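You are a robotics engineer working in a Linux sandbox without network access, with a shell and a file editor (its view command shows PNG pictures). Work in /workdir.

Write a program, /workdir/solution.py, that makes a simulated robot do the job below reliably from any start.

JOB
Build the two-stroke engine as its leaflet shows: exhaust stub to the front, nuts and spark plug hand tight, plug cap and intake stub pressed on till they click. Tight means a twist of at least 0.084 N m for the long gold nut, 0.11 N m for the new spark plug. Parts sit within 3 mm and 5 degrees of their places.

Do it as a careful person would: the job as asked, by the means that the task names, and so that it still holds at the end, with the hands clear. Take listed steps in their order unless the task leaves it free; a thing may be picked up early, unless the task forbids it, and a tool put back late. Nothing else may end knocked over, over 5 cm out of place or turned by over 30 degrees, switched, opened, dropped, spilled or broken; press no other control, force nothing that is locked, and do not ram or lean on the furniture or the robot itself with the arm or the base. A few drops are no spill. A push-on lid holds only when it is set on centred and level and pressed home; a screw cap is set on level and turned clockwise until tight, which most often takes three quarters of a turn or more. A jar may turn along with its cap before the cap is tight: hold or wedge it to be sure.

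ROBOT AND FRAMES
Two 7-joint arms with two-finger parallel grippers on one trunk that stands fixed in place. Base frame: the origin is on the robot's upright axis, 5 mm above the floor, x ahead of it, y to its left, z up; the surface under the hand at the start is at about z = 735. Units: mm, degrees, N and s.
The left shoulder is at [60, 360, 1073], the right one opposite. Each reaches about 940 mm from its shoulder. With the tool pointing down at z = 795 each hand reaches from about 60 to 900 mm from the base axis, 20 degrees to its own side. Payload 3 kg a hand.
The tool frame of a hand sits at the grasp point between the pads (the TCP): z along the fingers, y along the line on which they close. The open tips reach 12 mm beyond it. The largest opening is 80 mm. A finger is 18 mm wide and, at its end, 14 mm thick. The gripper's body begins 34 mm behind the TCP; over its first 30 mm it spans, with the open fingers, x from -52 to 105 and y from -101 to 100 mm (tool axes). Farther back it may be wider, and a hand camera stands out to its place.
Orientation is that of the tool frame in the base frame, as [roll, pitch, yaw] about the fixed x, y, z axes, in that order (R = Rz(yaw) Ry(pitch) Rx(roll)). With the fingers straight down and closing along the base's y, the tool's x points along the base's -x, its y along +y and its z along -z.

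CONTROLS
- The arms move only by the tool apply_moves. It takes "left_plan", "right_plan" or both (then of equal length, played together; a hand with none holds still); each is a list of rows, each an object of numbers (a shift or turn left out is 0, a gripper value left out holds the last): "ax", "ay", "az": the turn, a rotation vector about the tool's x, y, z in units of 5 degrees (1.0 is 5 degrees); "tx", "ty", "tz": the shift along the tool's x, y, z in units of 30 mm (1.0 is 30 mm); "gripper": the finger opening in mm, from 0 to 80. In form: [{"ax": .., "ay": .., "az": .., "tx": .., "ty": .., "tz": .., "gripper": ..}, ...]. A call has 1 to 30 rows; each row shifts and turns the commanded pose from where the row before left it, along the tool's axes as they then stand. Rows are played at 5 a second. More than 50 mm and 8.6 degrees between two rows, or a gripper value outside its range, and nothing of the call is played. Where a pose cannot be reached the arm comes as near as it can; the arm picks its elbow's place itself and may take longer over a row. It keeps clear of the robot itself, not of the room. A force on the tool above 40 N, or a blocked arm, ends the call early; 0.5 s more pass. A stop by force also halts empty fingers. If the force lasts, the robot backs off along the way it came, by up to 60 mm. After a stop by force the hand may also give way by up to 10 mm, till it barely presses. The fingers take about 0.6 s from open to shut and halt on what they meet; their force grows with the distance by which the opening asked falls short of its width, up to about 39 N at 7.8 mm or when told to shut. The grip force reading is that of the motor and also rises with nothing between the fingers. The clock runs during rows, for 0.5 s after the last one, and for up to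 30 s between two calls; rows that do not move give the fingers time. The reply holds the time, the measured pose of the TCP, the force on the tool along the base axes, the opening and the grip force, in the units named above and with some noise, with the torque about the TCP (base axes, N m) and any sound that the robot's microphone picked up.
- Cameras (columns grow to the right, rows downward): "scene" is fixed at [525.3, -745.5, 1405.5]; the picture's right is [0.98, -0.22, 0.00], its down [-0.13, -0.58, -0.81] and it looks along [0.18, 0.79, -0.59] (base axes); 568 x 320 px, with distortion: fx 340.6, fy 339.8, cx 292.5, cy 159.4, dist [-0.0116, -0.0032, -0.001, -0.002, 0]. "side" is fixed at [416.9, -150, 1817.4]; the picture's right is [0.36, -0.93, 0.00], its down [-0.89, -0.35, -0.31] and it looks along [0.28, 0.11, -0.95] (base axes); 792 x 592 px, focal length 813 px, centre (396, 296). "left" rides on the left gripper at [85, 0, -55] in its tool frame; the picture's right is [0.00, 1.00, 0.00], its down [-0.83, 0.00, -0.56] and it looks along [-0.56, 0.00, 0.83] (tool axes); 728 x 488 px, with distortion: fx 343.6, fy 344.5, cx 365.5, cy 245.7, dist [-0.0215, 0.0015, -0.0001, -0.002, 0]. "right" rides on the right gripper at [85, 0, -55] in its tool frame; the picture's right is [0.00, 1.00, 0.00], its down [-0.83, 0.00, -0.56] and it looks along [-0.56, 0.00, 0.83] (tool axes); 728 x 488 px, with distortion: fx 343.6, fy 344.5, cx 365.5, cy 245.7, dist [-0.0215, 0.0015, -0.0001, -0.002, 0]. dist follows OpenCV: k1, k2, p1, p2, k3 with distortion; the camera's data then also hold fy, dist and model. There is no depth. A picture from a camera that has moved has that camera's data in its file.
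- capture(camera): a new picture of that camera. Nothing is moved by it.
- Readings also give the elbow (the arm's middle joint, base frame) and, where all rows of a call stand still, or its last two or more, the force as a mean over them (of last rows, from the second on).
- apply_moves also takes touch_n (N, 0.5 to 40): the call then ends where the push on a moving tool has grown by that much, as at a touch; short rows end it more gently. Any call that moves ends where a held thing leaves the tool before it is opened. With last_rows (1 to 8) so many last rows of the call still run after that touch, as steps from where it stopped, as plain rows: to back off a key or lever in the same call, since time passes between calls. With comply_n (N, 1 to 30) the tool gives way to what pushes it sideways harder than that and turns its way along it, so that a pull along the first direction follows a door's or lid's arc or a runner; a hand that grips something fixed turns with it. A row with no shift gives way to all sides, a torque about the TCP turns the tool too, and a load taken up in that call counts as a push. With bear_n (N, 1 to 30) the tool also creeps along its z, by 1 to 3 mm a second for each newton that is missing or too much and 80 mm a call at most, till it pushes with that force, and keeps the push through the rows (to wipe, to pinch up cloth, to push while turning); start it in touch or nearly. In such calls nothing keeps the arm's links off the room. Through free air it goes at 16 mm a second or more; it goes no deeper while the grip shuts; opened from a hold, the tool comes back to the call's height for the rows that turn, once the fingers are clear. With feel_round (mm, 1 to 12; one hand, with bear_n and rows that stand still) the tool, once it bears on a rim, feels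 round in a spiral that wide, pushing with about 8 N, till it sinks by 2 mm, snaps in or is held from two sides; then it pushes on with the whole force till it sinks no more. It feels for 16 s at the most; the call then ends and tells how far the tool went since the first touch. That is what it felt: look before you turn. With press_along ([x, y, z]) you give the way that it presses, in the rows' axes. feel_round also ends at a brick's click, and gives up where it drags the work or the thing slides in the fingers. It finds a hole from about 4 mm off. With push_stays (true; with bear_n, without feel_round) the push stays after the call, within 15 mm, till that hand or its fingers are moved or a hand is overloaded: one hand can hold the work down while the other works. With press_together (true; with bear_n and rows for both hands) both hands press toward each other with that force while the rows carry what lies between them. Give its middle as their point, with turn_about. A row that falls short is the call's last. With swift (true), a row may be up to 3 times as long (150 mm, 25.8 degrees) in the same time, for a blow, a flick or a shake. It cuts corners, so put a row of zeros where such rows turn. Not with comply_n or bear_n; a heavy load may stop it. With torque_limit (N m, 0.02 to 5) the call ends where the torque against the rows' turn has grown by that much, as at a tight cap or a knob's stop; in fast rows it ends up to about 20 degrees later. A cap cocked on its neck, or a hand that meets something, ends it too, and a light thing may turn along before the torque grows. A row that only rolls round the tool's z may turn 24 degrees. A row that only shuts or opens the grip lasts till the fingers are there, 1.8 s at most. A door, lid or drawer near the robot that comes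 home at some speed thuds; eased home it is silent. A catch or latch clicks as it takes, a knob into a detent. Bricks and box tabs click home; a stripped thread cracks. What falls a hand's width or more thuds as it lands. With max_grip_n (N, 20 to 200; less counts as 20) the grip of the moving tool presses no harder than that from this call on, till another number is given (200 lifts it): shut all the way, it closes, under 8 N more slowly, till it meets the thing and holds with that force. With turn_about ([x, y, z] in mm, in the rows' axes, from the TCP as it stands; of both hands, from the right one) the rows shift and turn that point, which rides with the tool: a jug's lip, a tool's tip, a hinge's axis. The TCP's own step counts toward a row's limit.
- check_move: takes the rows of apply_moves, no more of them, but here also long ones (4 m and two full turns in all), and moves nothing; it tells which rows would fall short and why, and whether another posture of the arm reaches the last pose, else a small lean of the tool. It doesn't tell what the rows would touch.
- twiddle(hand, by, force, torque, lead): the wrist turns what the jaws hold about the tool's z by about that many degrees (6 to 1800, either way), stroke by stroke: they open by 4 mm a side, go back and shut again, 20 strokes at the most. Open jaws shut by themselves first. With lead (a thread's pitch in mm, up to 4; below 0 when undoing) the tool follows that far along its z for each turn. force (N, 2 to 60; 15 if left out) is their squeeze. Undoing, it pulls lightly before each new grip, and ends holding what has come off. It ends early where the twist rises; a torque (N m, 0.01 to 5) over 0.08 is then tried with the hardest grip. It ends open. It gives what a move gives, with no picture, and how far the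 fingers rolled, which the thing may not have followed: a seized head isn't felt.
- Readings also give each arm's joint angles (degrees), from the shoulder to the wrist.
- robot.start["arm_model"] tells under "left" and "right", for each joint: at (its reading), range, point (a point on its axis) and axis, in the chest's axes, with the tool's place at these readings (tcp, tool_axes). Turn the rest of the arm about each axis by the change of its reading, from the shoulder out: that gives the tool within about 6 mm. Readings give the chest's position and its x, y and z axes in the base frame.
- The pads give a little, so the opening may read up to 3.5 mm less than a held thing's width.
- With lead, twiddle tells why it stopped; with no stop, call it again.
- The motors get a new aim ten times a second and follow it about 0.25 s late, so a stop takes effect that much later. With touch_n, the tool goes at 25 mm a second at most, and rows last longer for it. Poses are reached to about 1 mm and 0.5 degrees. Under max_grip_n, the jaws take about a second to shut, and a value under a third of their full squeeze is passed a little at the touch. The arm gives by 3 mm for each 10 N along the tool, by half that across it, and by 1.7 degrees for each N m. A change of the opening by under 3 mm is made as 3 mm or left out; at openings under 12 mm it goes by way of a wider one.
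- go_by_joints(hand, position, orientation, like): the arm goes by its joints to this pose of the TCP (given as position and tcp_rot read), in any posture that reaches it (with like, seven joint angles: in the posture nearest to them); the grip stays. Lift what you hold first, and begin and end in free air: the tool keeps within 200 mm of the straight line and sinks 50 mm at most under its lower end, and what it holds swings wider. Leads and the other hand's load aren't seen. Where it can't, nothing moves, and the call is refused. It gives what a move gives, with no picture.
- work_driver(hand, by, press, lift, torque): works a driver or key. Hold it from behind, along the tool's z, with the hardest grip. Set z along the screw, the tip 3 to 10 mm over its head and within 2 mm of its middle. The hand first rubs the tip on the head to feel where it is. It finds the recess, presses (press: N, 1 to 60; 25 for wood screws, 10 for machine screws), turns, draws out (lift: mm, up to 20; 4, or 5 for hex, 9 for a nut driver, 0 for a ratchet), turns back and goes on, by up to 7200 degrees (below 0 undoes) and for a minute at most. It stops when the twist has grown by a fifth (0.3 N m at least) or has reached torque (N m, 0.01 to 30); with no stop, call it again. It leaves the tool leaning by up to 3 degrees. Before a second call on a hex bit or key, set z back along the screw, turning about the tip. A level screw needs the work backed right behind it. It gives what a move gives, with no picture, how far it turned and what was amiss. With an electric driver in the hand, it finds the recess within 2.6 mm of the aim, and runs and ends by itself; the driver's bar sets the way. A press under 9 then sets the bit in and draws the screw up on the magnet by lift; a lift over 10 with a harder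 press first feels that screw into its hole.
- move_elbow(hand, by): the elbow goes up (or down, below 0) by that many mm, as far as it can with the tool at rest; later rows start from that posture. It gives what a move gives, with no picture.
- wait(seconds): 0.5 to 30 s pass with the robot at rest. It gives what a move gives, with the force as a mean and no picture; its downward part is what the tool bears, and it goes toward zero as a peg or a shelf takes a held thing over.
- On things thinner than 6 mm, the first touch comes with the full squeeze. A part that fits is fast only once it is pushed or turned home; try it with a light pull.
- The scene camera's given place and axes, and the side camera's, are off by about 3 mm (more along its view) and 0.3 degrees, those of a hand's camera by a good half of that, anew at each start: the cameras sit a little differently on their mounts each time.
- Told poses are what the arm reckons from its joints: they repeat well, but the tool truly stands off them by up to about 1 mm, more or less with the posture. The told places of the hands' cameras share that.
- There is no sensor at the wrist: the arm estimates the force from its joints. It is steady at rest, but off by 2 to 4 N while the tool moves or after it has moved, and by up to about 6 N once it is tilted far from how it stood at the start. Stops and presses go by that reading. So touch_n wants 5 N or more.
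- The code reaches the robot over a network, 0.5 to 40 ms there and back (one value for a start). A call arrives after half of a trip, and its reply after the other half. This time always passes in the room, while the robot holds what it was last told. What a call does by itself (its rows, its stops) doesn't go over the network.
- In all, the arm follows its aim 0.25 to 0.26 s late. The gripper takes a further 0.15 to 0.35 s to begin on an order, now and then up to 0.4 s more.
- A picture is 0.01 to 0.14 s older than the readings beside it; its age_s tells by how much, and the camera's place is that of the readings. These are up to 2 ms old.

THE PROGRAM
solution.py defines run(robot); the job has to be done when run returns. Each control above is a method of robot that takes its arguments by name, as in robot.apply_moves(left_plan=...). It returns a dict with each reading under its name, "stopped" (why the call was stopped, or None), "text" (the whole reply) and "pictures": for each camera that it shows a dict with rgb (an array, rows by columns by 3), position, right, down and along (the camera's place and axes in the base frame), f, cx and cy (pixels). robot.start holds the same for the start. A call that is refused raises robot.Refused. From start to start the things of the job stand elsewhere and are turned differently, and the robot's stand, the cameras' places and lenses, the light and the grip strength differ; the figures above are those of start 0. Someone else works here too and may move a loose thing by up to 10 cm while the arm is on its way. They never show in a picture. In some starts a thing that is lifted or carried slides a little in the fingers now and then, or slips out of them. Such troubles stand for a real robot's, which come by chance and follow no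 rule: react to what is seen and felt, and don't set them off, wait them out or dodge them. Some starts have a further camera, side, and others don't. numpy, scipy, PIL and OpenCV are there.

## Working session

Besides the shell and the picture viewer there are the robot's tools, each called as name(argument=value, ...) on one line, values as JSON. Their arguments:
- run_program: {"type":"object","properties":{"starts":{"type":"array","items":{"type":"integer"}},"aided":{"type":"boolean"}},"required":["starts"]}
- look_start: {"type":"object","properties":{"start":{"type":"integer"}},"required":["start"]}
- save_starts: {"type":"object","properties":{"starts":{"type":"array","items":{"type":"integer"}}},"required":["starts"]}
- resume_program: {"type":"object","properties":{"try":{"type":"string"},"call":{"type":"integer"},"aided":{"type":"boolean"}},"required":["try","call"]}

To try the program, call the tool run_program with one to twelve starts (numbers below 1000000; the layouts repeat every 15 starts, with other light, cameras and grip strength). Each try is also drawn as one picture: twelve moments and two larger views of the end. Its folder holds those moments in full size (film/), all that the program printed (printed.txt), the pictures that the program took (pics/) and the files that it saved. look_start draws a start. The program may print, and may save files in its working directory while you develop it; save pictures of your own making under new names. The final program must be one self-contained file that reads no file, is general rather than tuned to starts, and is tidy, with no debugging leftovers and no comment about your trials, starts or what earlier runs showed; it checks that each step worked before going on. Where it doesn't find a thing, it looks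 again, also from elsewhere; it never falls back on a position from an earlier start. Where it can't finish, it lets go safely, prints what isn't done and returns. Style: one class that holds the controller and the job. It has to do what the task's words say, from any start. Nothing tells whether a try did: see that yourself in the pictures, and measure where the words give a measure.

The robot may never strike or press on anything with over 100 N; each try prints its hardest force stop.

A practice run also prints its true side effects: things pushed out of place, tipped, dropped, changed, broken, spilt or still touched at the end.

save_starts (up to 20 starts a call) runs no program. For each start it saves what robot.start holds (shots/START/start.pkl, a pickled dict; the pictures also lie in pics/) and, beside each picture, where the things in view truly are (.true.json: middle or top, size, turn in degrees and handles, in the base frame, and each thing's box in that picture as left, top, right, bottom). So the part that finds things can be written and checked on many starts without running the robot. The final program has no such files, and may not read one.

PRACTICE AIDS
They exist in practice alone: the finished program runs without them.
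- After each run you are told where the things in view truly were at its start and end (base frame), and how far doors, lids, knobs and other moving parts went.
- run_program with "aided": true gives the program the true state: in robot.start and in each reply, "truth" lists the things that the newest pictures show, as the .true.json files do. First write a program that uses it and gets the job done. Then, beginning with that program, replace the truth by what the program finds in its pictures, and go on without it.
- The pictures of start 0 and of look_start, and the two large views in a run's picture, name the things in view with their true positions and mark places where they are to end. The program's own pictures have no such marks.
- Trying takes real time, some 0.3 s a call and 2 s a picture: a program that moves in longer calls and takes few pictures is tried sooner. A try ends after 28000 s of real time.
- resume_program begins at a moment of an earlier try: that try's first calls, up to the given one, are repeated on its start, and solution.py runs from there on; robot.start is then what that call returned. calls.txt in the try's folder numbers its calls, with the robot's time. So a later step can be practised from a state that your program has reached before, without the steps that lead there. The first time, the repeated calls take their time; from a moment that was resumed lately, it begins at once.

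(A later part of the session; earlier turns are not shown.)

```bash
cd /workdir; cat src/30_vision.py src/40_kinds.py
```

```text
# ------------------------------------------------------------------ vision


def make_view(picture, mount):
    """A picture with its camera. The told place is corrected by the camera's mount and by the arm's own error."""
    told = np.eye(4)
    u, _, vt = np.linalg.svd(np.array([picture["right"], picture["down"], picture["along"]], float).T)
    told[:3, :3], told[:3, 3] = u @ vt, picture["position"]
    rgb = np.asarray(picture["rgb"], np.uint8)
    return Record(rgb=rgb, smooth=cv2.GaussianBlur(rgb.astype(np.float32), (0, 0), 0.6), told=told, mount=mount,
                  sway=guess(None, np.eye(4), [0.35, 0.35, 0.35, 0.04, 0.04, 0.04]),
                  focal=np.array([picture["f"], picture.get("fy", picture["f"])], float),
                  centre=np.array([picture["cx"], picture["cy"]], float) - 0.5,
                  dist=np.array(picture.get("dist", np.zeros(5)), float), blockers=[])


def camera_of(view):
    return view.told @ view.mount.frame @ view.sway.frame


def to_pixels(view, seen):
    """Pixels of points that are given in the camera's frame."""
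    depth = np.maximum(seen[..., 2], 1.0)
    x, y = np.clip(seen[..., 0] / depth, -1.8, 1.8), np.clip(seen[..., 1] / depth, -1.8, 1.8)
    k1, k2, p1, p2, k3 = view.dist
    r2 = x * x + y * y
    radial = 1 + r2 * (k1 + r2 * (k2 + r2 * k3))
    bent = np.stack([x * radial + 2 * p1 * x * y + p2 * (r2 + 2 * x * x),
                     y * radial + p1 * (r2 + 2 * y * y) + 2 * p2 * x * y], -1)
    return bent * view.focal + view.centre


def project(view, points):
    return to_pixels(view, carry(inverse(camera_of(view)), points))


def in_picture(view, pixels, border=3):
    rows, columns = view.rgb.shape[:2]
    return ((pixels > border) & (pixels < np.array([columns, rows]) - 1 - border)).all(-1)


def sample(image, pixels):
    pixels = pixels.astype(np.float32)
    return cv2.remap(image, pixels[..., 0], pixels[..., 1], cv2.INTER_LINEAR, borderMode=cv2.BORDER_REPLICATE)


def blocked(view, points, but=()):
    """Which points lie behind the fingers or behind a thing that stood there when the picture was taken."""
    hidden = np.zeros(len(points), bool)
    eye = camera_of(view)[:3, 3]
    rays = unit(points - eye)
    for name, model, frame in view.blockers:
        if name in but:
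            continue
        towards = carry(frame, model.middle) - eye
        near = towards @ towards - (rays @ towards) ** 2 < (model.radius + 1) ** 2
        if near.any():
            back = inverse(frame)
            hidden[near] |= hidden_by(model.solids, carry(back, points[near]), carry(back, eye),
                                      0.6 if name == "fingers" else -0.4)
    return hidden


def frame_in(view, thing):
    """Where a thing was in the room for a view; a held thing's frame is kept relative to the tool."""
    return view.tool @ thing.frame if thing.held else thing.frame


def visible_edges(view, thing):
    """The thing's edge points that show in a view, with their pixels and the picture's edge normals."""
    frame = frame_in(view, thing)
    to_camera = inverse(camera_of(view)) @ frame
    eye = inverse(to_camera)[:3, 3]
    points, tangents = edges_from(thing.model, eye)
    pixels = to_pixels(view, carry(to_camera, points))
    keep = in_picture(view, pixels) & (np.abs((unit(points - eye) * tangents).sum(1)) < 0.97)
    keep[keep] = ~hidden_by(thing.model.solids, points[keep], eye)
    keep[keep] = ~blocked(view, carry(frame, points[keep]), but=thing.names)
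    points, pixels = points[keep], pixels[keep]
    along = unit(to_pixels(view, carry(to_camera, points + 0.05 * tangents[keep])) - pixels)
    return points, pixels, np.c_[-along[:, 1], along[:, 0]]


def find_edges(view, thing, reach):
    """For each visible edge point, the three strongest picture edges within reach pixels across it."""
    points, pixels, normals = visible_edges(view, thing)
    if len(points) < 6:
        return None
    steps = np.arange(-reach - 1.5, reach + 1.6, 0.5)
    across = pixels[:, None] + steps[:, None] * normals[:, None]
    along = np.c_[normals[:, 1], -normals[:, 0]][:, None]
    lanes = np.sqrt([sample(view.smooth, across + k * along) + 30 for k in (-1.0, 0.0, 1.0)])
    slope = 24 * np.sqrt(((lanes[:, :, 2:] - lanes[:, :, :-2]).mean(0) ** 2).mean(2))
    askew = 12 * np.sqrt(((lanes[2] - lanes[0]) ** 2).mean(2))[:, 2:-2]
    before, middle, after = slope[:, :-2], slope[:, 1:-1], slope[:, 2:]
    peaks = np.where((middle > before) & (middle >= after) & (middle > np.maximum(EDGE_FLOOR, 1.7 * askew)), middle, 0)
    peaks[peaks < 0.35 * maximum_filter1d(peaks, 11, axis=1)] = 0
    exact = steps[2:-2] + 0.25 * (after - before) / np.maximum(2 * middle - before - after, 1e-6)
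    best = np.argsort(-peaks, 1)[:, :3]
    strength = np.take_along_axis(peaks, best, 1)
    offsets = np.where(strength > 0, np.take_along_axis(exact, best, 1), 1e3)
    return Record(view=view, thing=thing, points=points, pixels=pixels, normals=normals,
                  offsets=offsets, trust=strength / (strength + 2 * EDGE_FLOOR))


def edge_terms(match, scale):
    """Misses in pixels, their weights, and their derivatives by the thing's pose and by the camera's mount."""
    to_camera = inverse(camera_of(match.view)) @ frame_in(match.view, match.thing)
    seen = carry(to_camera, match.points)
    moved = ((to_pixels(match.view, seen) - match.pixels) * match.normals).sum(1)
    misses = match.offsets - moved[:, None]
    weights = match.trust / (1 + (misses / scale) ** 2) ** 2
    rows, choice = np.arange(len(seen)), weights.argmax(1)
    pull = match.normals * match.view.focal / seen[:, 2:]
    pull = np.c_[pull, -(pull * seen[:, :2]).sum(1) / seen[:, 2]]
    local = pull @ to_camera[:3, :3]
    return (misses[rows, choice], weights[rows, choice],
            np.c_[local, np.radians(np.cross(match.points, local))],
            -np.c_[pull, np.radians(np.cross(seen, pull))])


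def fit(things, views, reaches=(6, 3, 2), mounts=()):
    """Slide the things (and the given camera mounts) till their edges lie on the pictures' edges.

    Each is drawn toward its `expected` frame within its `slack` (mm and degrees, along its `axes`).
    Sets each thing's `score`: the share of its visible edges that was found.
    """
    unknowns = list(things) + list(mounts)
    column = {id(item): 6 * i for i, item in enumerate(unknowns)}
    matches = []
    for reach in reaches:
        matches = [m for view in views for thing in things if (m := find_edges(view, thing, reach))]
        for scale in np.geomspace(reach * 0.8, max(0.8, reach * 0.3), 5):
            normal, right = np.zeros((6 * len(unknowns),) * 2), np.zeros(6 * len(unknowns))
            for match in matches:
                misses, weights, by_thing, by_mount = edge_terms(match, scale)
                slots = column[id(match.thing)] + np.arange(6)
                for mount in (match.view.mount, match.view.sway):
                    if id(mount) in column:
                        slots = np.r_[slots, column[id(mount)] + np.arange(6)]
                        by_thing = np.c_[by_thing, by_mount]
                weighted = by_thing.T * weights / PIXEL_NOISE ** 2
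                normal[np.ix_(slots, slots)] += weighted @ by_thing
                right[slots] += weighted @ misses
            for item in unknowns:
                slots = column[id(item)] + np.arange(6)
                off = inverse(item.axes) @ inverse(item.expected) @ item.frame @ item.axes
                turn, lever = item.axes[:3, :3].T, np.cross(item.axes[:3, 3], np.eye(3))
                change = np.block([[turn, turn @ lever], [0 * turn, turn]]) / item.slack[:, None]
                normal[np.ix_(slots, slots)] += change.T @ change
                right[slots] -= change.T @ (np.r_[off[:3, 3], rotvec(off)] / item.slack)
            steps = np.linalg.solve(normal, right).reshape(-1, 6)
            for item, step in zip(unknowns, steps):
                item.frame = item.frame @ twist(step[:3], step[3:])
    for thing in things:
        found = [np.clip(2 - np.abs(edge_terms(m, 0.8)[0]) / 0.8, 0, 1) for m in matches if m.thing is thing]
        thing.seen = sum(map(len, found))
        thing.score = np.concatenate(found).mean() if found else 0.0


def colour_of(view, thing, radius):
    """The colour of a ring's upper face, or None if that is hidden."""
    rim = outline(hole(AXIS, radius, 0), radius / 6)[0]
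    points = carry(thing.frame, np.c_[rim, np.full(len(rim), thing.model.parts[0].high)])
    points = points[in_picture(view, project(view, points)) & ~blocked(view, points, thing.names)]
    return np.median(sample(view.smooth, project(view, points)[None])[0], 0) if len(points) > 5 else None


def alike(colour, other):
    """Whether two colours may be those of one thing in different light."""
    if colour is None or other is None:
        return other is None
    ratios = np.log((colour + 12) / (other + 12))
    return np.ptp(ratios) < 0.45 and -1.2 < ratios.mean() < 0.75


def guess(model, frame, slack, names=(), held=False, axes=None):
    """A thing, or a camera mount, that is thought to be at a frame, give or take the slack."""
    return Record(model=model, frame=frame, expected=frame, slack=np.array(slack, float), names=names, held=held,
                  axes=np.eye(4) if axes is None else axes, score=0.0, seen=0)


def resting(model, frame, slack, names=()):
    """A guess whose slack runs along the room's axes, about the thing's middle."""
    return guess(model, frame, slack, names, axes=inverse(frame) @ twist(carry(frame, model.middle)))


def best_views(views, thing, count):
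    """The views that show a thing from nearest by and most from above."""
    middle, ranked = carry(thing.frame, thing.model.middle), []
    for view in views:
        ray = view.told[:3, 3] - middle
        before = middle + unit(ray) * (thing.model.radius + 3)
        if in_picture(view, project(view, middle), 12) and not blocked(view, before[None], thing.names)[0]:
            ranked.append((norm(ray) / (0.5 + unit(ray)[2]), view))
    return [view for _, view in sorted(ranked, key=lambda entry: entry[0])[:count]]


def edge_field(views, grid, height):
    """The views' edges on a level grid, as mean vectors of their doubled direction."""
    total, count = np.zeros(grid.shape, np.float32), np.full(grid.shape[:2] + (1,), 0.5, np.float32)
    rough = np.dstack([cv2.resize(grid, None, fx=0.125, fy=0.125), np.full(np.array(grid.shape[:2]) // 8, height)])
    for view in views:
        pixels = project(view, rough)
        shown = in_picture(view, pixels) & (unit(view.told[:3, 3] - rough)[..., 2] > 0.45)
        shown[shown] = ~blocked(view, rough[shown])
        if not shown.any():
            continue
        pixels = cv2.resize(pixels.astype(np.float32), None, fx=8, fy=8)
        shown = cv2.resize(shown.astype(np.float32), None, fx=8, fy=8)[..., None]
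        flat = cv2.GaussianBlur(np.sqrt(sample(view.rgb, pixels) + np.float32(30)), (0, 0), 0.7)
        gx, gy = cv2.Scharr(flat, -1, 1, 0, scale=0.43), cv2.Scharr(flat, -1, 0, 1, scale=0.43)
        xx, yy, xy = (cv2.transform(product, np.ones((1, 3))) for product in (gx * gx, gy * gy, gx * gy))
        floor = 2 * EDGE_FLOOR ** 2 + 0.3 * cv2.blur(xx + yy, (5, 5))
        total += np.dstack([xx - yy, 2 * xy]) * (shown / (xx + yy + floor)[..., None])
        count += shown
    return total / count


def sightings(model, frames, views, centre, half, cell, most):
    """The likeliest poses of a shape within half mm of a centre: one of the frames, shifted level."""
    xs, ys = (middle + cell * np.arange(-8 * int(reach / cell / 8 + 2), 8 * int(reach / cell / 8 + 2))
              for middle, reach in zip(centre, np.add(half, model.radius)))
    grid = np.dstack(np.meshgrid(xs, ys))
    fields, size = {}, int((model.radius + norm(model.middle)) / cell) + 2
    best, which = np.zeros(grid.shape[:2], np.float32), np.zeros(grid.shape[:2], int)
    for index, frame in enumerate(frames):
        eye = carry(inverse(frame), frame[:3, 3] + 3000 * UP)
        points, tangents = edges_from(model, eye)
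        tangents = tangents @ frame[:3, :3].T
        keep = (np.abs(tangents[:, 2]) < 0.8) & ~hidden_by(model.solids, points, eye)
        levels = np.round(carry(frame, points)[:, 2] / 3)
        keep &= (levels[:, None] == levels[keep]).mean(1) > 0.07
        points, levels, (tx, ty) = carry(frame, points[keep]), levels[keep], unit(tangents[keep, :2]).T
        facing = (ty - 1j * tx) ** 2
        lengthwise = (facing * facing.sum().conjugate()).real > 0
        cells, scores = np.round(points[:, 1::-1] / cell).astype(int) + size, []
        for group in (lengthwise == value for value in np.unique(lengthwise)):
            scores.append(np.zeros(grid.shape[:2], np.float32))
            for level in np.unique(levels[group]):
                if level not in fields:
                    fields[level] = cv2.split(edge_field(views, grid, points[levels == level, 2].mean()))
                chosen = group & (levels == level)
                for field, weights in zip(fields[level], (facing.real, facing.imag)):
                    kernel = np.zeros((2 * size + 1,) * 2, np.float32)
                    np.add.at(kernel, tuple(cells[chosen].T), weights[chosen] / group.sum())
                    scores[-1] += cv2.filter2D(field, -1, kernel, borderType=cv2.BORDER_CONSTANT)
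        score = np.sqrt(np.maximum(scores[0], 0) * np.maximum(scores[-1], 0))
        which[score > best] = index
        best = np.maximum(best, score)
    peaks = (best == cv2.dilate(best, np.ones((7, 7)))) & (best > 0.1) & (np.abs(grid - centre) <= half).all(2)
    order = np.argsort(-best[peaks])[:most]
    return [(score, shifted(frames[index], (*place, 0)))
            for score, index, place in zip(best[peaks][order], which[peaks][order], grid[peaks][order])]


# ------------------------------------------------------------------- steps

ROUND = 15              # the step in which the turns of a round part are tried
LEANS = (0, 12, -12, 24, -24, 35, -35, 45, -45, 54, -54, 70, -70, 90, -90, 112, -112, 135, -135, 158, -158, 180)


def grip_at(width, zone, spot, opening, pitch=0.0, roll=0.0, yaw=0.0, offset=(0.0, 0.0, 0.0)):
    """A way to hold a part that is so wide along a zone of points: tool poses in the part's frame.

    The pads take it at a spot, leaning by a pitch about their closing line. A hand that is rolled, yawed or
    off centre as it closes (taking) pushes a light part into line with its pads (frame).
    """
    lean = twist(turn=(0, pitch, 0)) @ twist((-offset[0], 0, -PAD - offset[2]))
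    return Record(width=width, zone=zone, spot=spot, opening=opening, frame=spot @ DOWN @ lean,
                  taking=spot @ pose(yaw=yaw) @ DOWN @ twist(turn=(roll, 0, 0)) @ lean @ pose(y=-offset[1]),
                  cost=(min(abs(pitch), 54) / 18) ** 2 + (roll / 7) ** 2)


def grips(width, zone, height, spots=((0, 0, 0),), pitches=LEANS, rolls=(0,), spare=12.0):
    """The usual grips at a height and at spots (x, y, yaw), where a part is so wide between the heights of a zone."""
    return [grip_at(width, np.linspace((x, y, zone[0]), (x, y, zone[1]), 21), pose(x, y, height, yaw), width + spare,
                    pitch, roll) for pitch in pitches for roll in rolls for x, y, yaw in spots]


def bite_of(zone):
    """How well the pads cover a grip's zone that is given in the tool's frame; 1 is ample."""
    length = norm(zone[..., -1, :] - zone[..., 0, :], axis=-1).max()
    inside = np.minimum(PAD_HALF - np.abs(zone[..., 0]), np.minimum(TIP - zone[..., 2], zone[..., 2] + 5))
    return (inside > min(1.5, length / 5)).mean(-1) * length / min(length, 10)


def kind(label, model, holds, period, base, seat, mouth, drop, tumbles=(), two_ended=False, squeeze=200,
         lead=None, thread=0.0, pressed=False, face=None):
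    """A kind of part. It looks the same every period degrees, and if two-ended also upside down.

    Its foot belongs at the height seat on its base, and meets its guide at the height mouth. It may be let go
    up to drop mm above the seat, and screws on from there by thread mm. tumbles are the turns in which it can lie
    when it has fallen over. A flat ring shows its colour at the radius face.
    """
    likes = turns(period)
    if two_ended:
        flip = twist(model.middle) @ twist(turn=(180, 0, 0)) @ pose(yaw=90 * (period == 180)) @ twist(-model.middle)
        likes = np.concatenate([likes, flip @ likes])
    rests = []
    for fallen in (twist(turn=turn) for turn in [(0, 0, 0), *tumbles]):
        yaws = turns(6)[:1 if period == ROUND else period // 6] if abs(fallen[2, 2]) > 0.9 else turns(12)
        rests.append(yaws[:15 if two_ended and period < 180 else None]
                     @ raised(fallen, -carry(fallen, model.skin)[:, 2].min() * (fallen[2, 2] < 1)))
    return Record(label=label, model=model, grips=holds, period=period, likes=likes, base=base, seat=seat, mouth=mouth,
                  drop=drop, rests=rests, squeeze=squeeze, lead=lead, thread=thread, pressed=pressed, face=face,
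                  slides_down=two_ended and not lead, seat_turns=turns(ROUND if lead else period),
                  half_turns=likes[np.abs(likes[:, 0, 0]) > 0.99])


UPSIDE_DOWN = (180, 0, 0)
GASKET_GRIPS = grips(64, (0, 2), 4.5, [(0, 0, 0), (0, 0, 90)], LEANS[:7])
NUT_GRIPS = grips(13, (0, 18), 12, [(0, 0, 30)], LEANS[:11]) + grips(14.5, (0, 18), 12, pitches=LEANS[7:15])
BARREL_SPOTS = [(32.7 * x, 32.7 * y, 90 * x * x + flip)
                for flip in (0, 180) for x, y in ((1, 0), (-1, 0), (0, 1), (0, -1))]
KINDS = {
    "dowel": kind("dowel", DOWEL, grips(10.5, (0, 15), 11, pitches=LEANS[:15], rolls=(0, 12, -12), spare=10), ROUND,
                  "crankcase", DECK - 4.5, STUD_TOP, 95, [(0, 90, 0)], two_ended=True),
    "green": kind("green base gasket", BASE_GASKET, GASKET_GRIPS, 180,
                  "crankcase", DECK - 0.8, STUD_TOP, 95, two_ended=True, squeeze=20, face=26.5),
    "barrel": kind("cylinder barrel", BARREL, grips(26.5, (45, 61), 57, BARREL_SPOTS, LEANS[:5]), 360,
                   "crankcase", DECK + 2, STUD_TOP, 14),
    "copper": kind("copper head gasket", HEAD_GASKET, GASKET_GRIPS, 180,
                   "crankcase", DECK + 63.3, STUD_TOP, 32, two_ended=True, squeeze=20, face=26.5),
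    "head": kind("head", HEAD, grips(34, (10, 25.5), 20, [(0, 0, 90)], LEANS[:7], spare=10), 180,
                 "crankcase", DECK + 64.5, STUD_TOP, 8),
    "washer": kind("washer", WASHER, grips(16.5, (0.5, 2.5), 5, pitches=LEANS[:11]), ROUND,
                   "crankcase", DECK + 91.1, STUD_TOP, 8, two_ended=True, face=6.4),
    "nut": kind("long gold nut", NUT, NUT_GRIPS, 60,
                "crankcase", DECK + 100.3, STUD_TOP, 0, [(0, 90, 0)], two_ended=True, lead=1.0, thread=6.2),
    "plug": kind("spark plug", PLUG, grips(11.2, (28, 55), 42, [(0, 0, 0), (0, 0, 30)], LEANS[:17], spare=16), 60,
                 "head", 19, 25.7, 0, [(0, 97, 0)], lead=1.25, thread=5.1),
    "cap": kind("plug cap", CAP, grips(20.6, (8, 42), 30), ROUND,
                "plug", 37, 66, 0, [(0, 90, 0), UPSIDE_DOWN], pressed=True),
    "reed": kind("reed valve", REED, grips(36, (24.7, 33), 33) + grips(42, (24.7, 33), 33, [(0, 0, 90)]), 180,
                 "crankcase", INTAKE - 24.7, INTAKE, 8, [(62, 0, 0), (0, 72, 0), UPSIDE_DOWN]),
    "stub": kind("intake stub", STUB, grips(26.2, (11, 37), 27), ROUND,
                 "reed", 27, 33, 0, [(0, 97, 0), UPSIDE_DOWN], pressed=True),
}

# The parts in the leaflet's order, each with its place on its base.
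SEATS = {**{f"dowel {i + 1}": stud for i, stud in enumerate(DOWEL_STUDS)},
         "green": AXIS, "barrel": AXIS, "copper": AXIS, "head": AXIS,
         **{f"{name} {i + 1}": stud for name in ("washer", "nut") for i, stud in enumerate(STUDS)},
         "plug": AXIS, "cap": AXIS, "reed": POCKET, "stub": AXIS}

# The pegs, holes and rails that the kit's holders have for the parts.
HOLDERS = {"green": ("rack", (0, -55, 15.6)), "copper": ("rack", (0, 55, 15.6)),
           **{f"washer {i + 1}": ("board", (x, -40, 23)) for i, x in enumerate(PEGS)},
           **{f"nut {i + 1}": ("board", (x, -92, 14)) for i, x in enumerate(PEGS)},
           "plug": ("board", (25, 20, 6.5)), "cap": ("board", (72, 75, 14)),
           "stub": ("board", (0, 85, 8.7)), "reed": ("board", (-68, 85.2, 5))}

# How each fixture leans, on which side of the crankcase it is sought, and how far its edges are followed.
FIXTURES = {"leaflet": (LEAFLET, twist((0, 0, 5.5), (60, 0, 0)), (0, 210, 0), (24, 12, 6, 3)),
            "board": (BOARD, np.eye(4), (280, 30, 0), (6, 3, 2)),
            "rack": (RACK, np.eye(4), (-330, 0, 0), (6, 3, 2))}


def kind_of(name):
    return KINDS[name.split()[0]]
```

```bash
cd /workdir; cat src/50_arms.py src/55_survey.py
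```

```text
# -------------------------------------------------------------- controller

# How far a wrist is sent from its shoulder, its last joint from mid range, and the tool from pointing down.
USUAL, UTMOST = Record(reach=712, turn=150, tilt=63), Record(reach=716, turn=158, tilt=70)
DETOUR = 7              # the cost of setting a part down on the way, against those of awkward poses


def easy(way):
    return way and way.cost - DETOUR * way.detour < 18


class Setback(Exception):
    """A step went wrong and may be tried again."""


class EngineBuilder:
    """Finds the kit, and fits its parts one by one in the leaflet's order."""

    def __init__(self, robot):
        self.robot = robot
        self.reading = robot.start
        self.aim = {hand: self.tool(hand) for hand in HANDS}
        self.things = {}
        self.fitted, self.missing, self.colours = [], {}, {}
        self.shunned, self.sounds = [], set()
        self.hand, self.held, self.width = "right", None, 0.0
        self.bench = 740.0
        self.mounts, self.camera_in_tool, self.shoulder = {}, {}, {}

    # ---- arms

    def call(self, control, **arguments):
        reply = getattr(self.robot, control)(**arguments)
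        if "left_position" in reply:
            self.reading = reply
        for heard in re.findall(r"heard: (.*)", reply["text"]):
            self.sounds.update(re.findall(r"[a-z]+", heard))
        return reply

    def tool(self, hand):
        frame = twist(self.reading[hand + "_position"])
        frame[:3, :3] = Rotation.from_euler("xyz", self.reading[hand + "_tcp_rot"], degrees=True).as_matrix()
        return frame

    def gap(self, hand):
        return self.reading[hand + "_finger_gap"]

    def force(self, hand):
        return np.array(self.reading[hand + "_force"])

    def move(self, hand, *targets, speed=235.0, gap=None, rest=0, **options):
        """Take the tool through the targets at a speed in mm/s. Tells whether it ran to the end."""
        rows, here = [], self.aim[hand]
        for target in targets:
            way, start = inverse(here) @ target, here
            count = int(np.ceil(max(norm(way[:3, 3]) * 5 / speed, norm(rotvec(way)) / 8.3, 1e-6)))
            for i in range(1, count + 1):
                there = between(start, target, i / count)
                step, here = inverse(here) @ there, there
                rows.append(dict(zip(("tx", "ty", "tz", "ax", "ay", "az"),
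                                     map(float, np.r_[step[:3, 3] / 30, rotvec(step) / 5]))))
        rows += [{} for _ in range(rest)]
        if gap is not None:
            rows[0]["gripper"] = float(gap)
        self.aim[hand] = here
        for first in range(0, len(rows), 30):
            reply = self.call("apply_moves", **{hand + "_plan": rows[first:first + 30]}, **options)
            if reply["stopped"] or "out of reach" in reply["text"] or "bear_n" in options:
                self.aim[hand] = self.tool(hand)
                return False
        return True

    def settle(self, hand, target, **options):
        """Move to a target in free air, and make up for a drift of the commanded pose."""
        for _ in range(3):
            if not self.move(hand, target, rest=1, **options):
                return False
            miss = inverse(target) @ self.tool(hand)
            if norm(miss[:3, 3]) < 1.0 and norm(rotvec(miss)) < 0.4:
                break
            self.aim[hand] = self.tool(hand)
        return True

    def set_gap(self, hand, gap, **options):
        self.move(hand, rest=1, gap=gap, **options)
        self.move(hand, rest=1)

    def posture(self, hand, frames):
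        """For tool poses, with the elbow up: the forearm's frames, and the last joint's turns from mid range."""
        axis = frames[..., :3, 2]
        flange = frames[..., :3, 3] - 207 * axis - self.shoulder[hand]
        wrist = flange - 88 * unit(flange * [1, 1, 0])
        for _ in range(3):
            span, level = np.maximum(norm(wrist, axis=-1, keepdims=True), 100.0), unit(wrist * [1, 1, 0])
            bend = np.arccos(np.minimum(1.0, (span ** 2 + 392.8 ** 2 - 326.6 ** 2) / (785.6 * span)))
            slope = np.arcsin(wrist[..., 2:] / span) - bend - np.radians(12.1)
            along = level * np.cos(slope) + UP * np.sin(slope)
            hinge, aside = np.cross(along, axis), np.cross(UP, level)
            hinge = unit(hinge * np.sign(np.vecdot(hinge, aside))[..., None] + 0.1 * aside)
            outward = unit(np.cross(axis, hinge))
            wrist = flange - 88 * outward
        forearm, inward = np.array(frames), -SIDE[hand] * hinge
        forearm[..., :3, :] = np.stack([along, np.cross(inward, along), inward, wrist + self.shoulder[hand]], -1)
        across = frames[..., :3, 0]
        turn = np.degrees(np.arctan2(np.vecdot(np.cross(outward, across), axis), -np.vecdot(outward, across)))
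        return forearm, wrap(turn + 45 * SIDE[hand])

    def strain(self, hand, frames, limits=USUAL):
        """How awkward tool poses are for an arm; infinite where they are out of reach."""
        forearm, turn = self.posture(hand, frames)
        span = norm(forearm[..., :3, 3] - self.shoulder[hand], axis=-1)
        sideways = np.vecdot(frames[..., :3, 2], unit(np.cross(UP, forearm[..., :3, 0])))
        bend = np.vecdot(frames[..., :3, 2], forearm[..., :3, 0])
        cost = (np.maximum(0.0, span - 640) / 45) ** 2 + ((turn - 35 * SIDE[hand]) / 110) ** 2 + 2 * sideways ** 2
        fine = (span > 250) & (span < limits.reach) & (np.abs(turn) < limits.turn) & (np.abs(bend) < 0.97)
        return np.where(fine & (frames[..., 2, 2] < -np.cos(np.radians(limits.tilt))), cost, np.inf)

    def within_reach(self, hand, frames):
        """The poses, drawn toward the shoulder as far as the arm needs."""
        for _ in range(4):
            wrist = self.posture(hand, frames)[0][..., :3, 3] - self.shoulder[hand]
            excess = np.maximum(0.0, norm(wrist, axis=-1, keepdims=True) - UTMOST.reach)
            frames = shifted(frames, -unit(wrist * [1, 1, 0]) * excess)
        return frames

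    def terrain(self, but=None, more=()):
        standing = [thing for name, thing in self.things.items() if name != but and not thing.held]
        return terrain_of([*standing, *more], self.bench)

    def overlaps(self, terrain, hand, frames, gaps, margins):
        """How far tool poses have to rise till the fingers, the palm and the arm clear all things by their margins."""
        fingers, palm, arm = (terrain[margin] for margin in margins)
        return np.array([np.max([depth_in(fingers, frames, fingers_at(round(gap)).skin) for gap in gaps], 0) + 0.7,
                         depth_in(palm, frames, PALM) + 2.5,
                         np.maximum(depth_in(arm, frames, WRISTS[hand]),
                                    depth_in(arm, self.posture(hand, frames)[0], FOREARM)) + 3])

    def lift_needed(self, terrain, hand, frames, gaps, margins=(TIGHT, CLOSE, NEAR)):
        return self.overlaps(terrain, hand, frames, gaps, margins).max(0)

    def route(self, hand, start, target, gap, load):
        """Poses that lead up, over all things and down to a target, turning the way that the wrist allows."""
        headings = [np.degrees(np.arctan2(-end[0, 1], end[1, 1])) for end in (start, target)]
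        wanted = self.posture(hand, target)[1] - self.posture(hand, start)[1]
        turn = wanted + wrap(headings[1] - headings[0] - wanted)
        way, last = target[:3, 3] - start[:3, 3], pose(yaw=-turn) @ target
        legs = 1 + int(max(np.hypot(turn, norm(rotvec(inverse(start) @ last))) / 8, norm(way) / 42))
        shares = np.linspace(0, 1, 3 * legs + 1)
        frames = np.array([pose(yaw=turn * share) @ between(start, last, share) for share in shares])
        frames[:, :3, 3] = start[:3, 3] + np.outer(shares, way)
        frames, terrain = self.within_reach(hand, frames), self.terrain()
        lifts = self.lift_needed(terrain, hand, frames, (gap, gap / 3), [WIDE] * 3) + 14
        if load:
            lifts = np.maximum(lifts, depth_in(terrain[WIDE], frames @ load.frame, load.model.skin) + 12)
        heights = np.maximum(frames[:, 2, 3] + np.maximum(lifts, 0), self.bench + 95)
        heights = np.minimum(np.maximum.accumulate(heights), np.maximum.accumulate(heights[::-1])[::-1])
        lifts = maximum_filter1d(heights - frames[:, 2, 3], 7)[::3]
        return self.within_reach(hand, raised(frames[::3], lifts))

    def travel(self, hand, target, gap=None, load=None):
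        """Go to a pose, keeping the arm and its load well clear. Tells whether it got there."""
        start = self.aim[hand] = self.tool(hand)
        route = self.route(hand, start, target, max(gap or 0.0, self.gap(hand)), load)
        if route[0][2, 3] > start[2, 3] + 5 and not self.move(hand, route[0], speed=150):
            return False
        if route[-1][2, 3] < target[2, 3] + 5:
            return self.move(hand, *route, target, gap=gap, rest=1)
        if not self.move(hand, *route, gap=gap):
            return False
        self.aim[hand] = self.tool(hand)
        return self.move(hand, route[-1], target, speed=100, rest=1)

    def park(self, hand):
        spot = pose(400, 520 * SIDE[hand], self.bench + 440, 15 * SIDE[hand]) @ DOWN
        if norm(self.tool(hand)[:3, 3] - spot[:3, 3]) > 30:
            self.travel(hand, spot)

    def make_way_for(self, hand):
        self.park("left" if hand == "right" else "right")

    # ---- cameras

    def read_start(self):
        start = self.robot.start
        for camera in start["pictures"]:
            self.mounts[camera] = guess(None, np.eye(4), [2, 2, 3, 0.25, 0.25, 0.25])
        for hand in HANDS:
            told = make_view(start["pictures"][hand], self.mounts[hand]).told
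            self.camera_in_tool[hand] = inverse(self.tool(hand)) @ told
            self.shoulder[hand] = (np.array(start["arm_model"][hand]["point"][1]) @ np.array(start["chest axes"])
                                   + start["chest position"])

    def look(self, hand, picture=None):
        view = make_view(picture or self.call("capture", camera=hand)["pictures"][hand], self.mounts[hand])
        view.tool = view.told @ inverse(self.camera_in_tool[hand])
        view.blockers = [("fingers", fingers_at(round(self.gap(hand) * 2) / 2), view.tool)]
        view.blockers += [(name, thing.model, frame_in(view, thing)) for name, thing in self.things.items()]
        return view

    def sight(self, hand, point, heading, pitch, distance):
        """The tool pose that has a point in the middle of the hand's picture."""
        camera = self.camera_in_tool[hand]
        return pose(*point, heading) @ DOWN @ twist(turn=(0, pitch, 0)) @ twist(-carry(camera, UP * distance))

    def look_from(self, hand, frame):
        frame = self.within_reach(hand, frame)
        lift = self.lift_needed(self.terrain(), hand, frame, [80], [WIDE] * 3) + 18
        self.make_way_for(hand)
        self.travel(hand, self.within_reach(hand, raised(frame, max(0.0, lift))), gap=80)
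        return self.look(hand)

    def look_at(self, point, distance, count, but=None):
        """Pictures of a point from several sides, by the hand that gets them most easily."""
        terrain, choices = self.terrain(but), []
        for hand in HANDS:
            frames = np.array([self.sight(hand, point, heading, pitch, distance * farther) for farther in (1, 1.5)
                               for heading in range(0, 360, 20) for pitch in (20, 5, -10, -25)])
            frames = frames[np.isfinite(self.strain(hand, frames)) & (frames[:, 2, 3] > self.bench + 90)]
            rays = (frames @ self.camera_in_tool[hand])[:, :3, 3] - point
            lines = point + np.linspace(0.12, 1, 60)[:, None, None] * rays
            cost = (self.strain(hand, frames) / 2 + 4 * norm(rays, axis=1) / distance - 4 * unit(rays)[:, 2]
                    + norm(frames[:, :3, 0] - self.tool(hand)[:3, 0], axis=1) / 2
                    + 6 * (height_at(terrain[NEAR], lines) > lines[..., 2]).any(0)
                    + np.clip(self.lift_needed(terrain, hand, frames, [80], [WIDE] * 3) + 18, 0, 60) / 6)
            total, chosen = norm(self.tool(hand)[:3, 3] - point) / 250, []
            for _ in range(count * (len(frames) > 0)):
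                best = cost.argmin()
                total += cost[best]
                chosen.append(frames[best])
                cost = cost + 10 * np.maximum(0, 0.6 - norm(unit(rays) - unit(rays[best]), axis=1))
            choices += [(total, hand, chosen)] * bool(chosen)
        _, hand, chosen = min(choices, key=lambda choice: choice[0], default=(0, None, []))
        return [self.look_from(hand, frame) for frame in chosen]

    def tour(self, hand):
        """Pictures of one hand's half of the bench, and of the crankcase from several sides."""
        side, case = SIDE[hand], self.things["crankcase"].frame[:3, 3]
        stops = [((-130, 300 * side - 60, 0), 0, 18, 340), ((-130, 60 * side - 60, 0), 20, 18, 340),
                 ((0, 0, 110), -10, -20, 250), ((0, 0, 110), 85, -15, 250),
                 ((130, 80 * side - 60, 0), 130, 34, 380), ((130, 330 * side - 60, 0), 140, 34, 340),
                 ((0, 300 * side - 60, 0), 80, 10, 320)]
        return [self.look_from(hand, self.sight(hand, case + offset, -side * heading, pitch, distance))
                for offset, heading, pitch, distance in stops]

    # ---- finding things

    def register(self, name, thing, views=()):
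        thing.names, self.things[name] = (name,), thing
        self.missing.pop(name, None)
        for view in views:
            view.blockers = [entry for entry in view.blockers if entry[0] != name] + [(name, thing.model, thing.frame)]

    def find_crankcase(self, views):
        found, frames = [], [pose(0, 0, self.bench, yaw) for yaw in range(-135, -44, 3)]
        for view in views:
            for _, frame in sightings(CRANKCASE, frames, [view], (700, 0), (300, 550), 3.5, 3):
                found.append(guess(CRANKCASE, frame, [10, 10, 10, 0.003, 0.003, 5]))
                fit(found[-1:], [view], (8, 4, 2))
        return max((case for case in found if case.score > 0.68 and case.seen > 200),
                   key=lambda case: (case.score - 0.45) * case.seen, default=None)

    def find_fixture(self, model, lean, views, place, reaches):
        """The best fit of a board or the like near a place in the crankcase's frame, turned much like it."""
        case = self.things["crankcase"].frame
        frames = [pose(0, 0, self.bench, yaw_of(case) + yaw) @ lean for yaw in range(-39, 40, 3)]
        found = [resting(model, frame, [20, 20, 1, 0.003, 0.003, 5])
                 for _, frame in sightings(model, frames, views, carry(case, place)[:2], (220, 220), 2.5, 5)]
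        for thing in found:
            fit([thing], views, reaches)
        return max((thing for thing in found if thing.score > 0.5), key=lambda thing: thing.score, default=None)

    def match(self, name, frame, views, reaches=(5, 3, 2), sink=0.1):
        """The named part, fitted to the views from a frame on. A fallen part may also turn out to lean."""
        part, upright = kind_of(name), abs(frame[2, 2]) > 0.99
        spin = 0.01 if part.period == ROUND and upright else 4
        thing = resting(part.model, frame, [4, 4, sink if upright else 0.02, 0.02, 0.02, spin], (name,))
        views = best_views(views, thing, 4)
        fit([thing], views, reaches)
        if upright or not 0.25 < thing.score < 0.7:
            return thing
        leaning = resting(part.model, thing.frame, [4, 4, 2, 6, 6, 4], (name,))
        fit([leaning], views, reaches)
        return leaning if leaning.score > thing.score + 0.15 else thing

    def candidates(self, name, views, centre, half):
        """Fits of the named part where it may rest on the bench or on a known thing, the likelier ways first."""
        part, heights = kind_of(name), self.terrain()[0]
        tops = self.terrain(but="leaflet")[0][::5, ::5]
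        known_edges = KDTree(np.vstack([carry(thing.frame, thing.model.points) for thing in self.things.values()]))
        cell = float(np.clip(part.model.radius / 18, 1.0, 2.5))

        def plausible(frame):
            nearby = shifted(frame, [(x, y, 0) for x in (-2, 2) for y in (-2, 2)])
            on_known_edges = np.mean(known_edges.query(carry(frame, part.model.points))[0] < 3)
            return np.abs(depth_in(heights, nearby, part.model.skin)).min() < 1.5 and on_known_edges < 0.6

        for rests, level in product(part.rests, np.unique(tops)):
            places = 5 * np.argwhere(tops == level) + MAP_CORNER
            places = places[(np.abs(places - centre) <= half).all(1)]
            if len(places) < 40:
                continue
            low, high = places.min(0), places.max(0)
            seen = sightings(part.model, raised(rests, level), views, (low + high) / 2, (high - low) / 2, cell, 40)
            for frame in [frame for score, frame in seen if score > 0.17 and plausible(frame)][:6]:
                thing = self.match(name, frame, views)
                if part.period >= 180 and thing.score > 0.45:
                    thing = max((self.match(name, thing.frame @ turn, views) for turn in turns(90)),
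                                key=lambda turned: turned.score)
                yield thing

    def spot(self, name, candidates, views=(), sure=0.7):
        """Accept the first sure fit of a part, or else take a closer look at the best. Tells whether it is found."""
        doubtful = []
        for thing in candidates:
            if thing.score > sure and thing.seen > len(thing.model.points):
                self.register(name, thing, views)
                return True
            doubtful += [thing] * int(thing.score > LIKELY)
        for thing in sorted(doubtful, key=lambda thing: -thing.score)[:4]:
            closer = self.look_at(carry(thing.frame, thing.model.middle), 190, 2)
            thing = self.match(name, thing.frame, closer, (8, 4, 2))
            if thing.score > FOUND:
                self.register(name, thing, views)
                return True
        return False

    def search(self, name):
        """Find a part that is not where it was: round that place first, then on the whole bench."""
        place, case = self.missing[name], self.things["crankcase"].frame[:2, 3]
        if place is not None:
            views = self.look_at(np.append(place[:2], self.bench), 330, 3)
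            if self.spot(name, self.candidates(name, views, place[:2], (170, 170))):
                return
        views = self.tour("left") + self.tour("right")
        if not self.spot(name, self.candidates(name, views, case - (0, 50), (380, 560))):
            raise Setback("it could not be found")

    def survey(self):
        """Find the crankcase, true up the hand cameras on it, and find all the rest round it."""
        views = [self.look(hand, self.robot.start["pictures"][hand]) for hand in HANDS]
        case = self.find_crankcase(views)
        for hand, out in product(HANDS, (150, 400)):
            high = pose(480, out * SIDE[hand], self.bench + 390) @ DOWN
            case = case or self.find_crankcase([self.look_from(hand, high)])
        if case is None:
            raise Setback("the crankcase could not be found")
        self.register("crankcase", case, views)
        self.bench = case.frame[2, 3]
        self.register("leaflet", guess(BEHIND_CRANKCASE, case.frame, np.ones(6)))
        views += self.tour("left") + self.tour("right")
        mounts = [self.mounts[hand] for hand in HANDS]
        fit([case], views, (12, 7, 4), mounts)
        self.bench = case.frame[2, 3]
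        for view in views:
            view.blockers = view.blockers[:1] + [("crankcase", CRANKCASE, case.frame)]
        for name, (model, lean, place, reaches) in FIXTURES.items():
            if fixture := self.find_fixture(model, lean, views, place, reaches):
                self.register(name, fixture, views)
        fit([self.things[name] for name in ("crankcase", "board", "rack") if name in self.things],
            views, (3, 2, 2), mounts + [view.sway for view in views])
        self.bench = case.frame[2, 3]
        self.missing = dict.fromkeys(SEATS)
        for name, (holder, place) in HOLDERS.items():
            if holder in self.things:
                self.spot(name, [self.match(name, self.things[holder].frame @ pose(*place), views)], views, FOUND)
        for name in sorted(self.missing, key=lambda name: -kind_of(name).model.radius):
            self.spot(name, self.candidates(name, views, case.frame[:2, 3] - (0, 50), (350, 520)), views)
```

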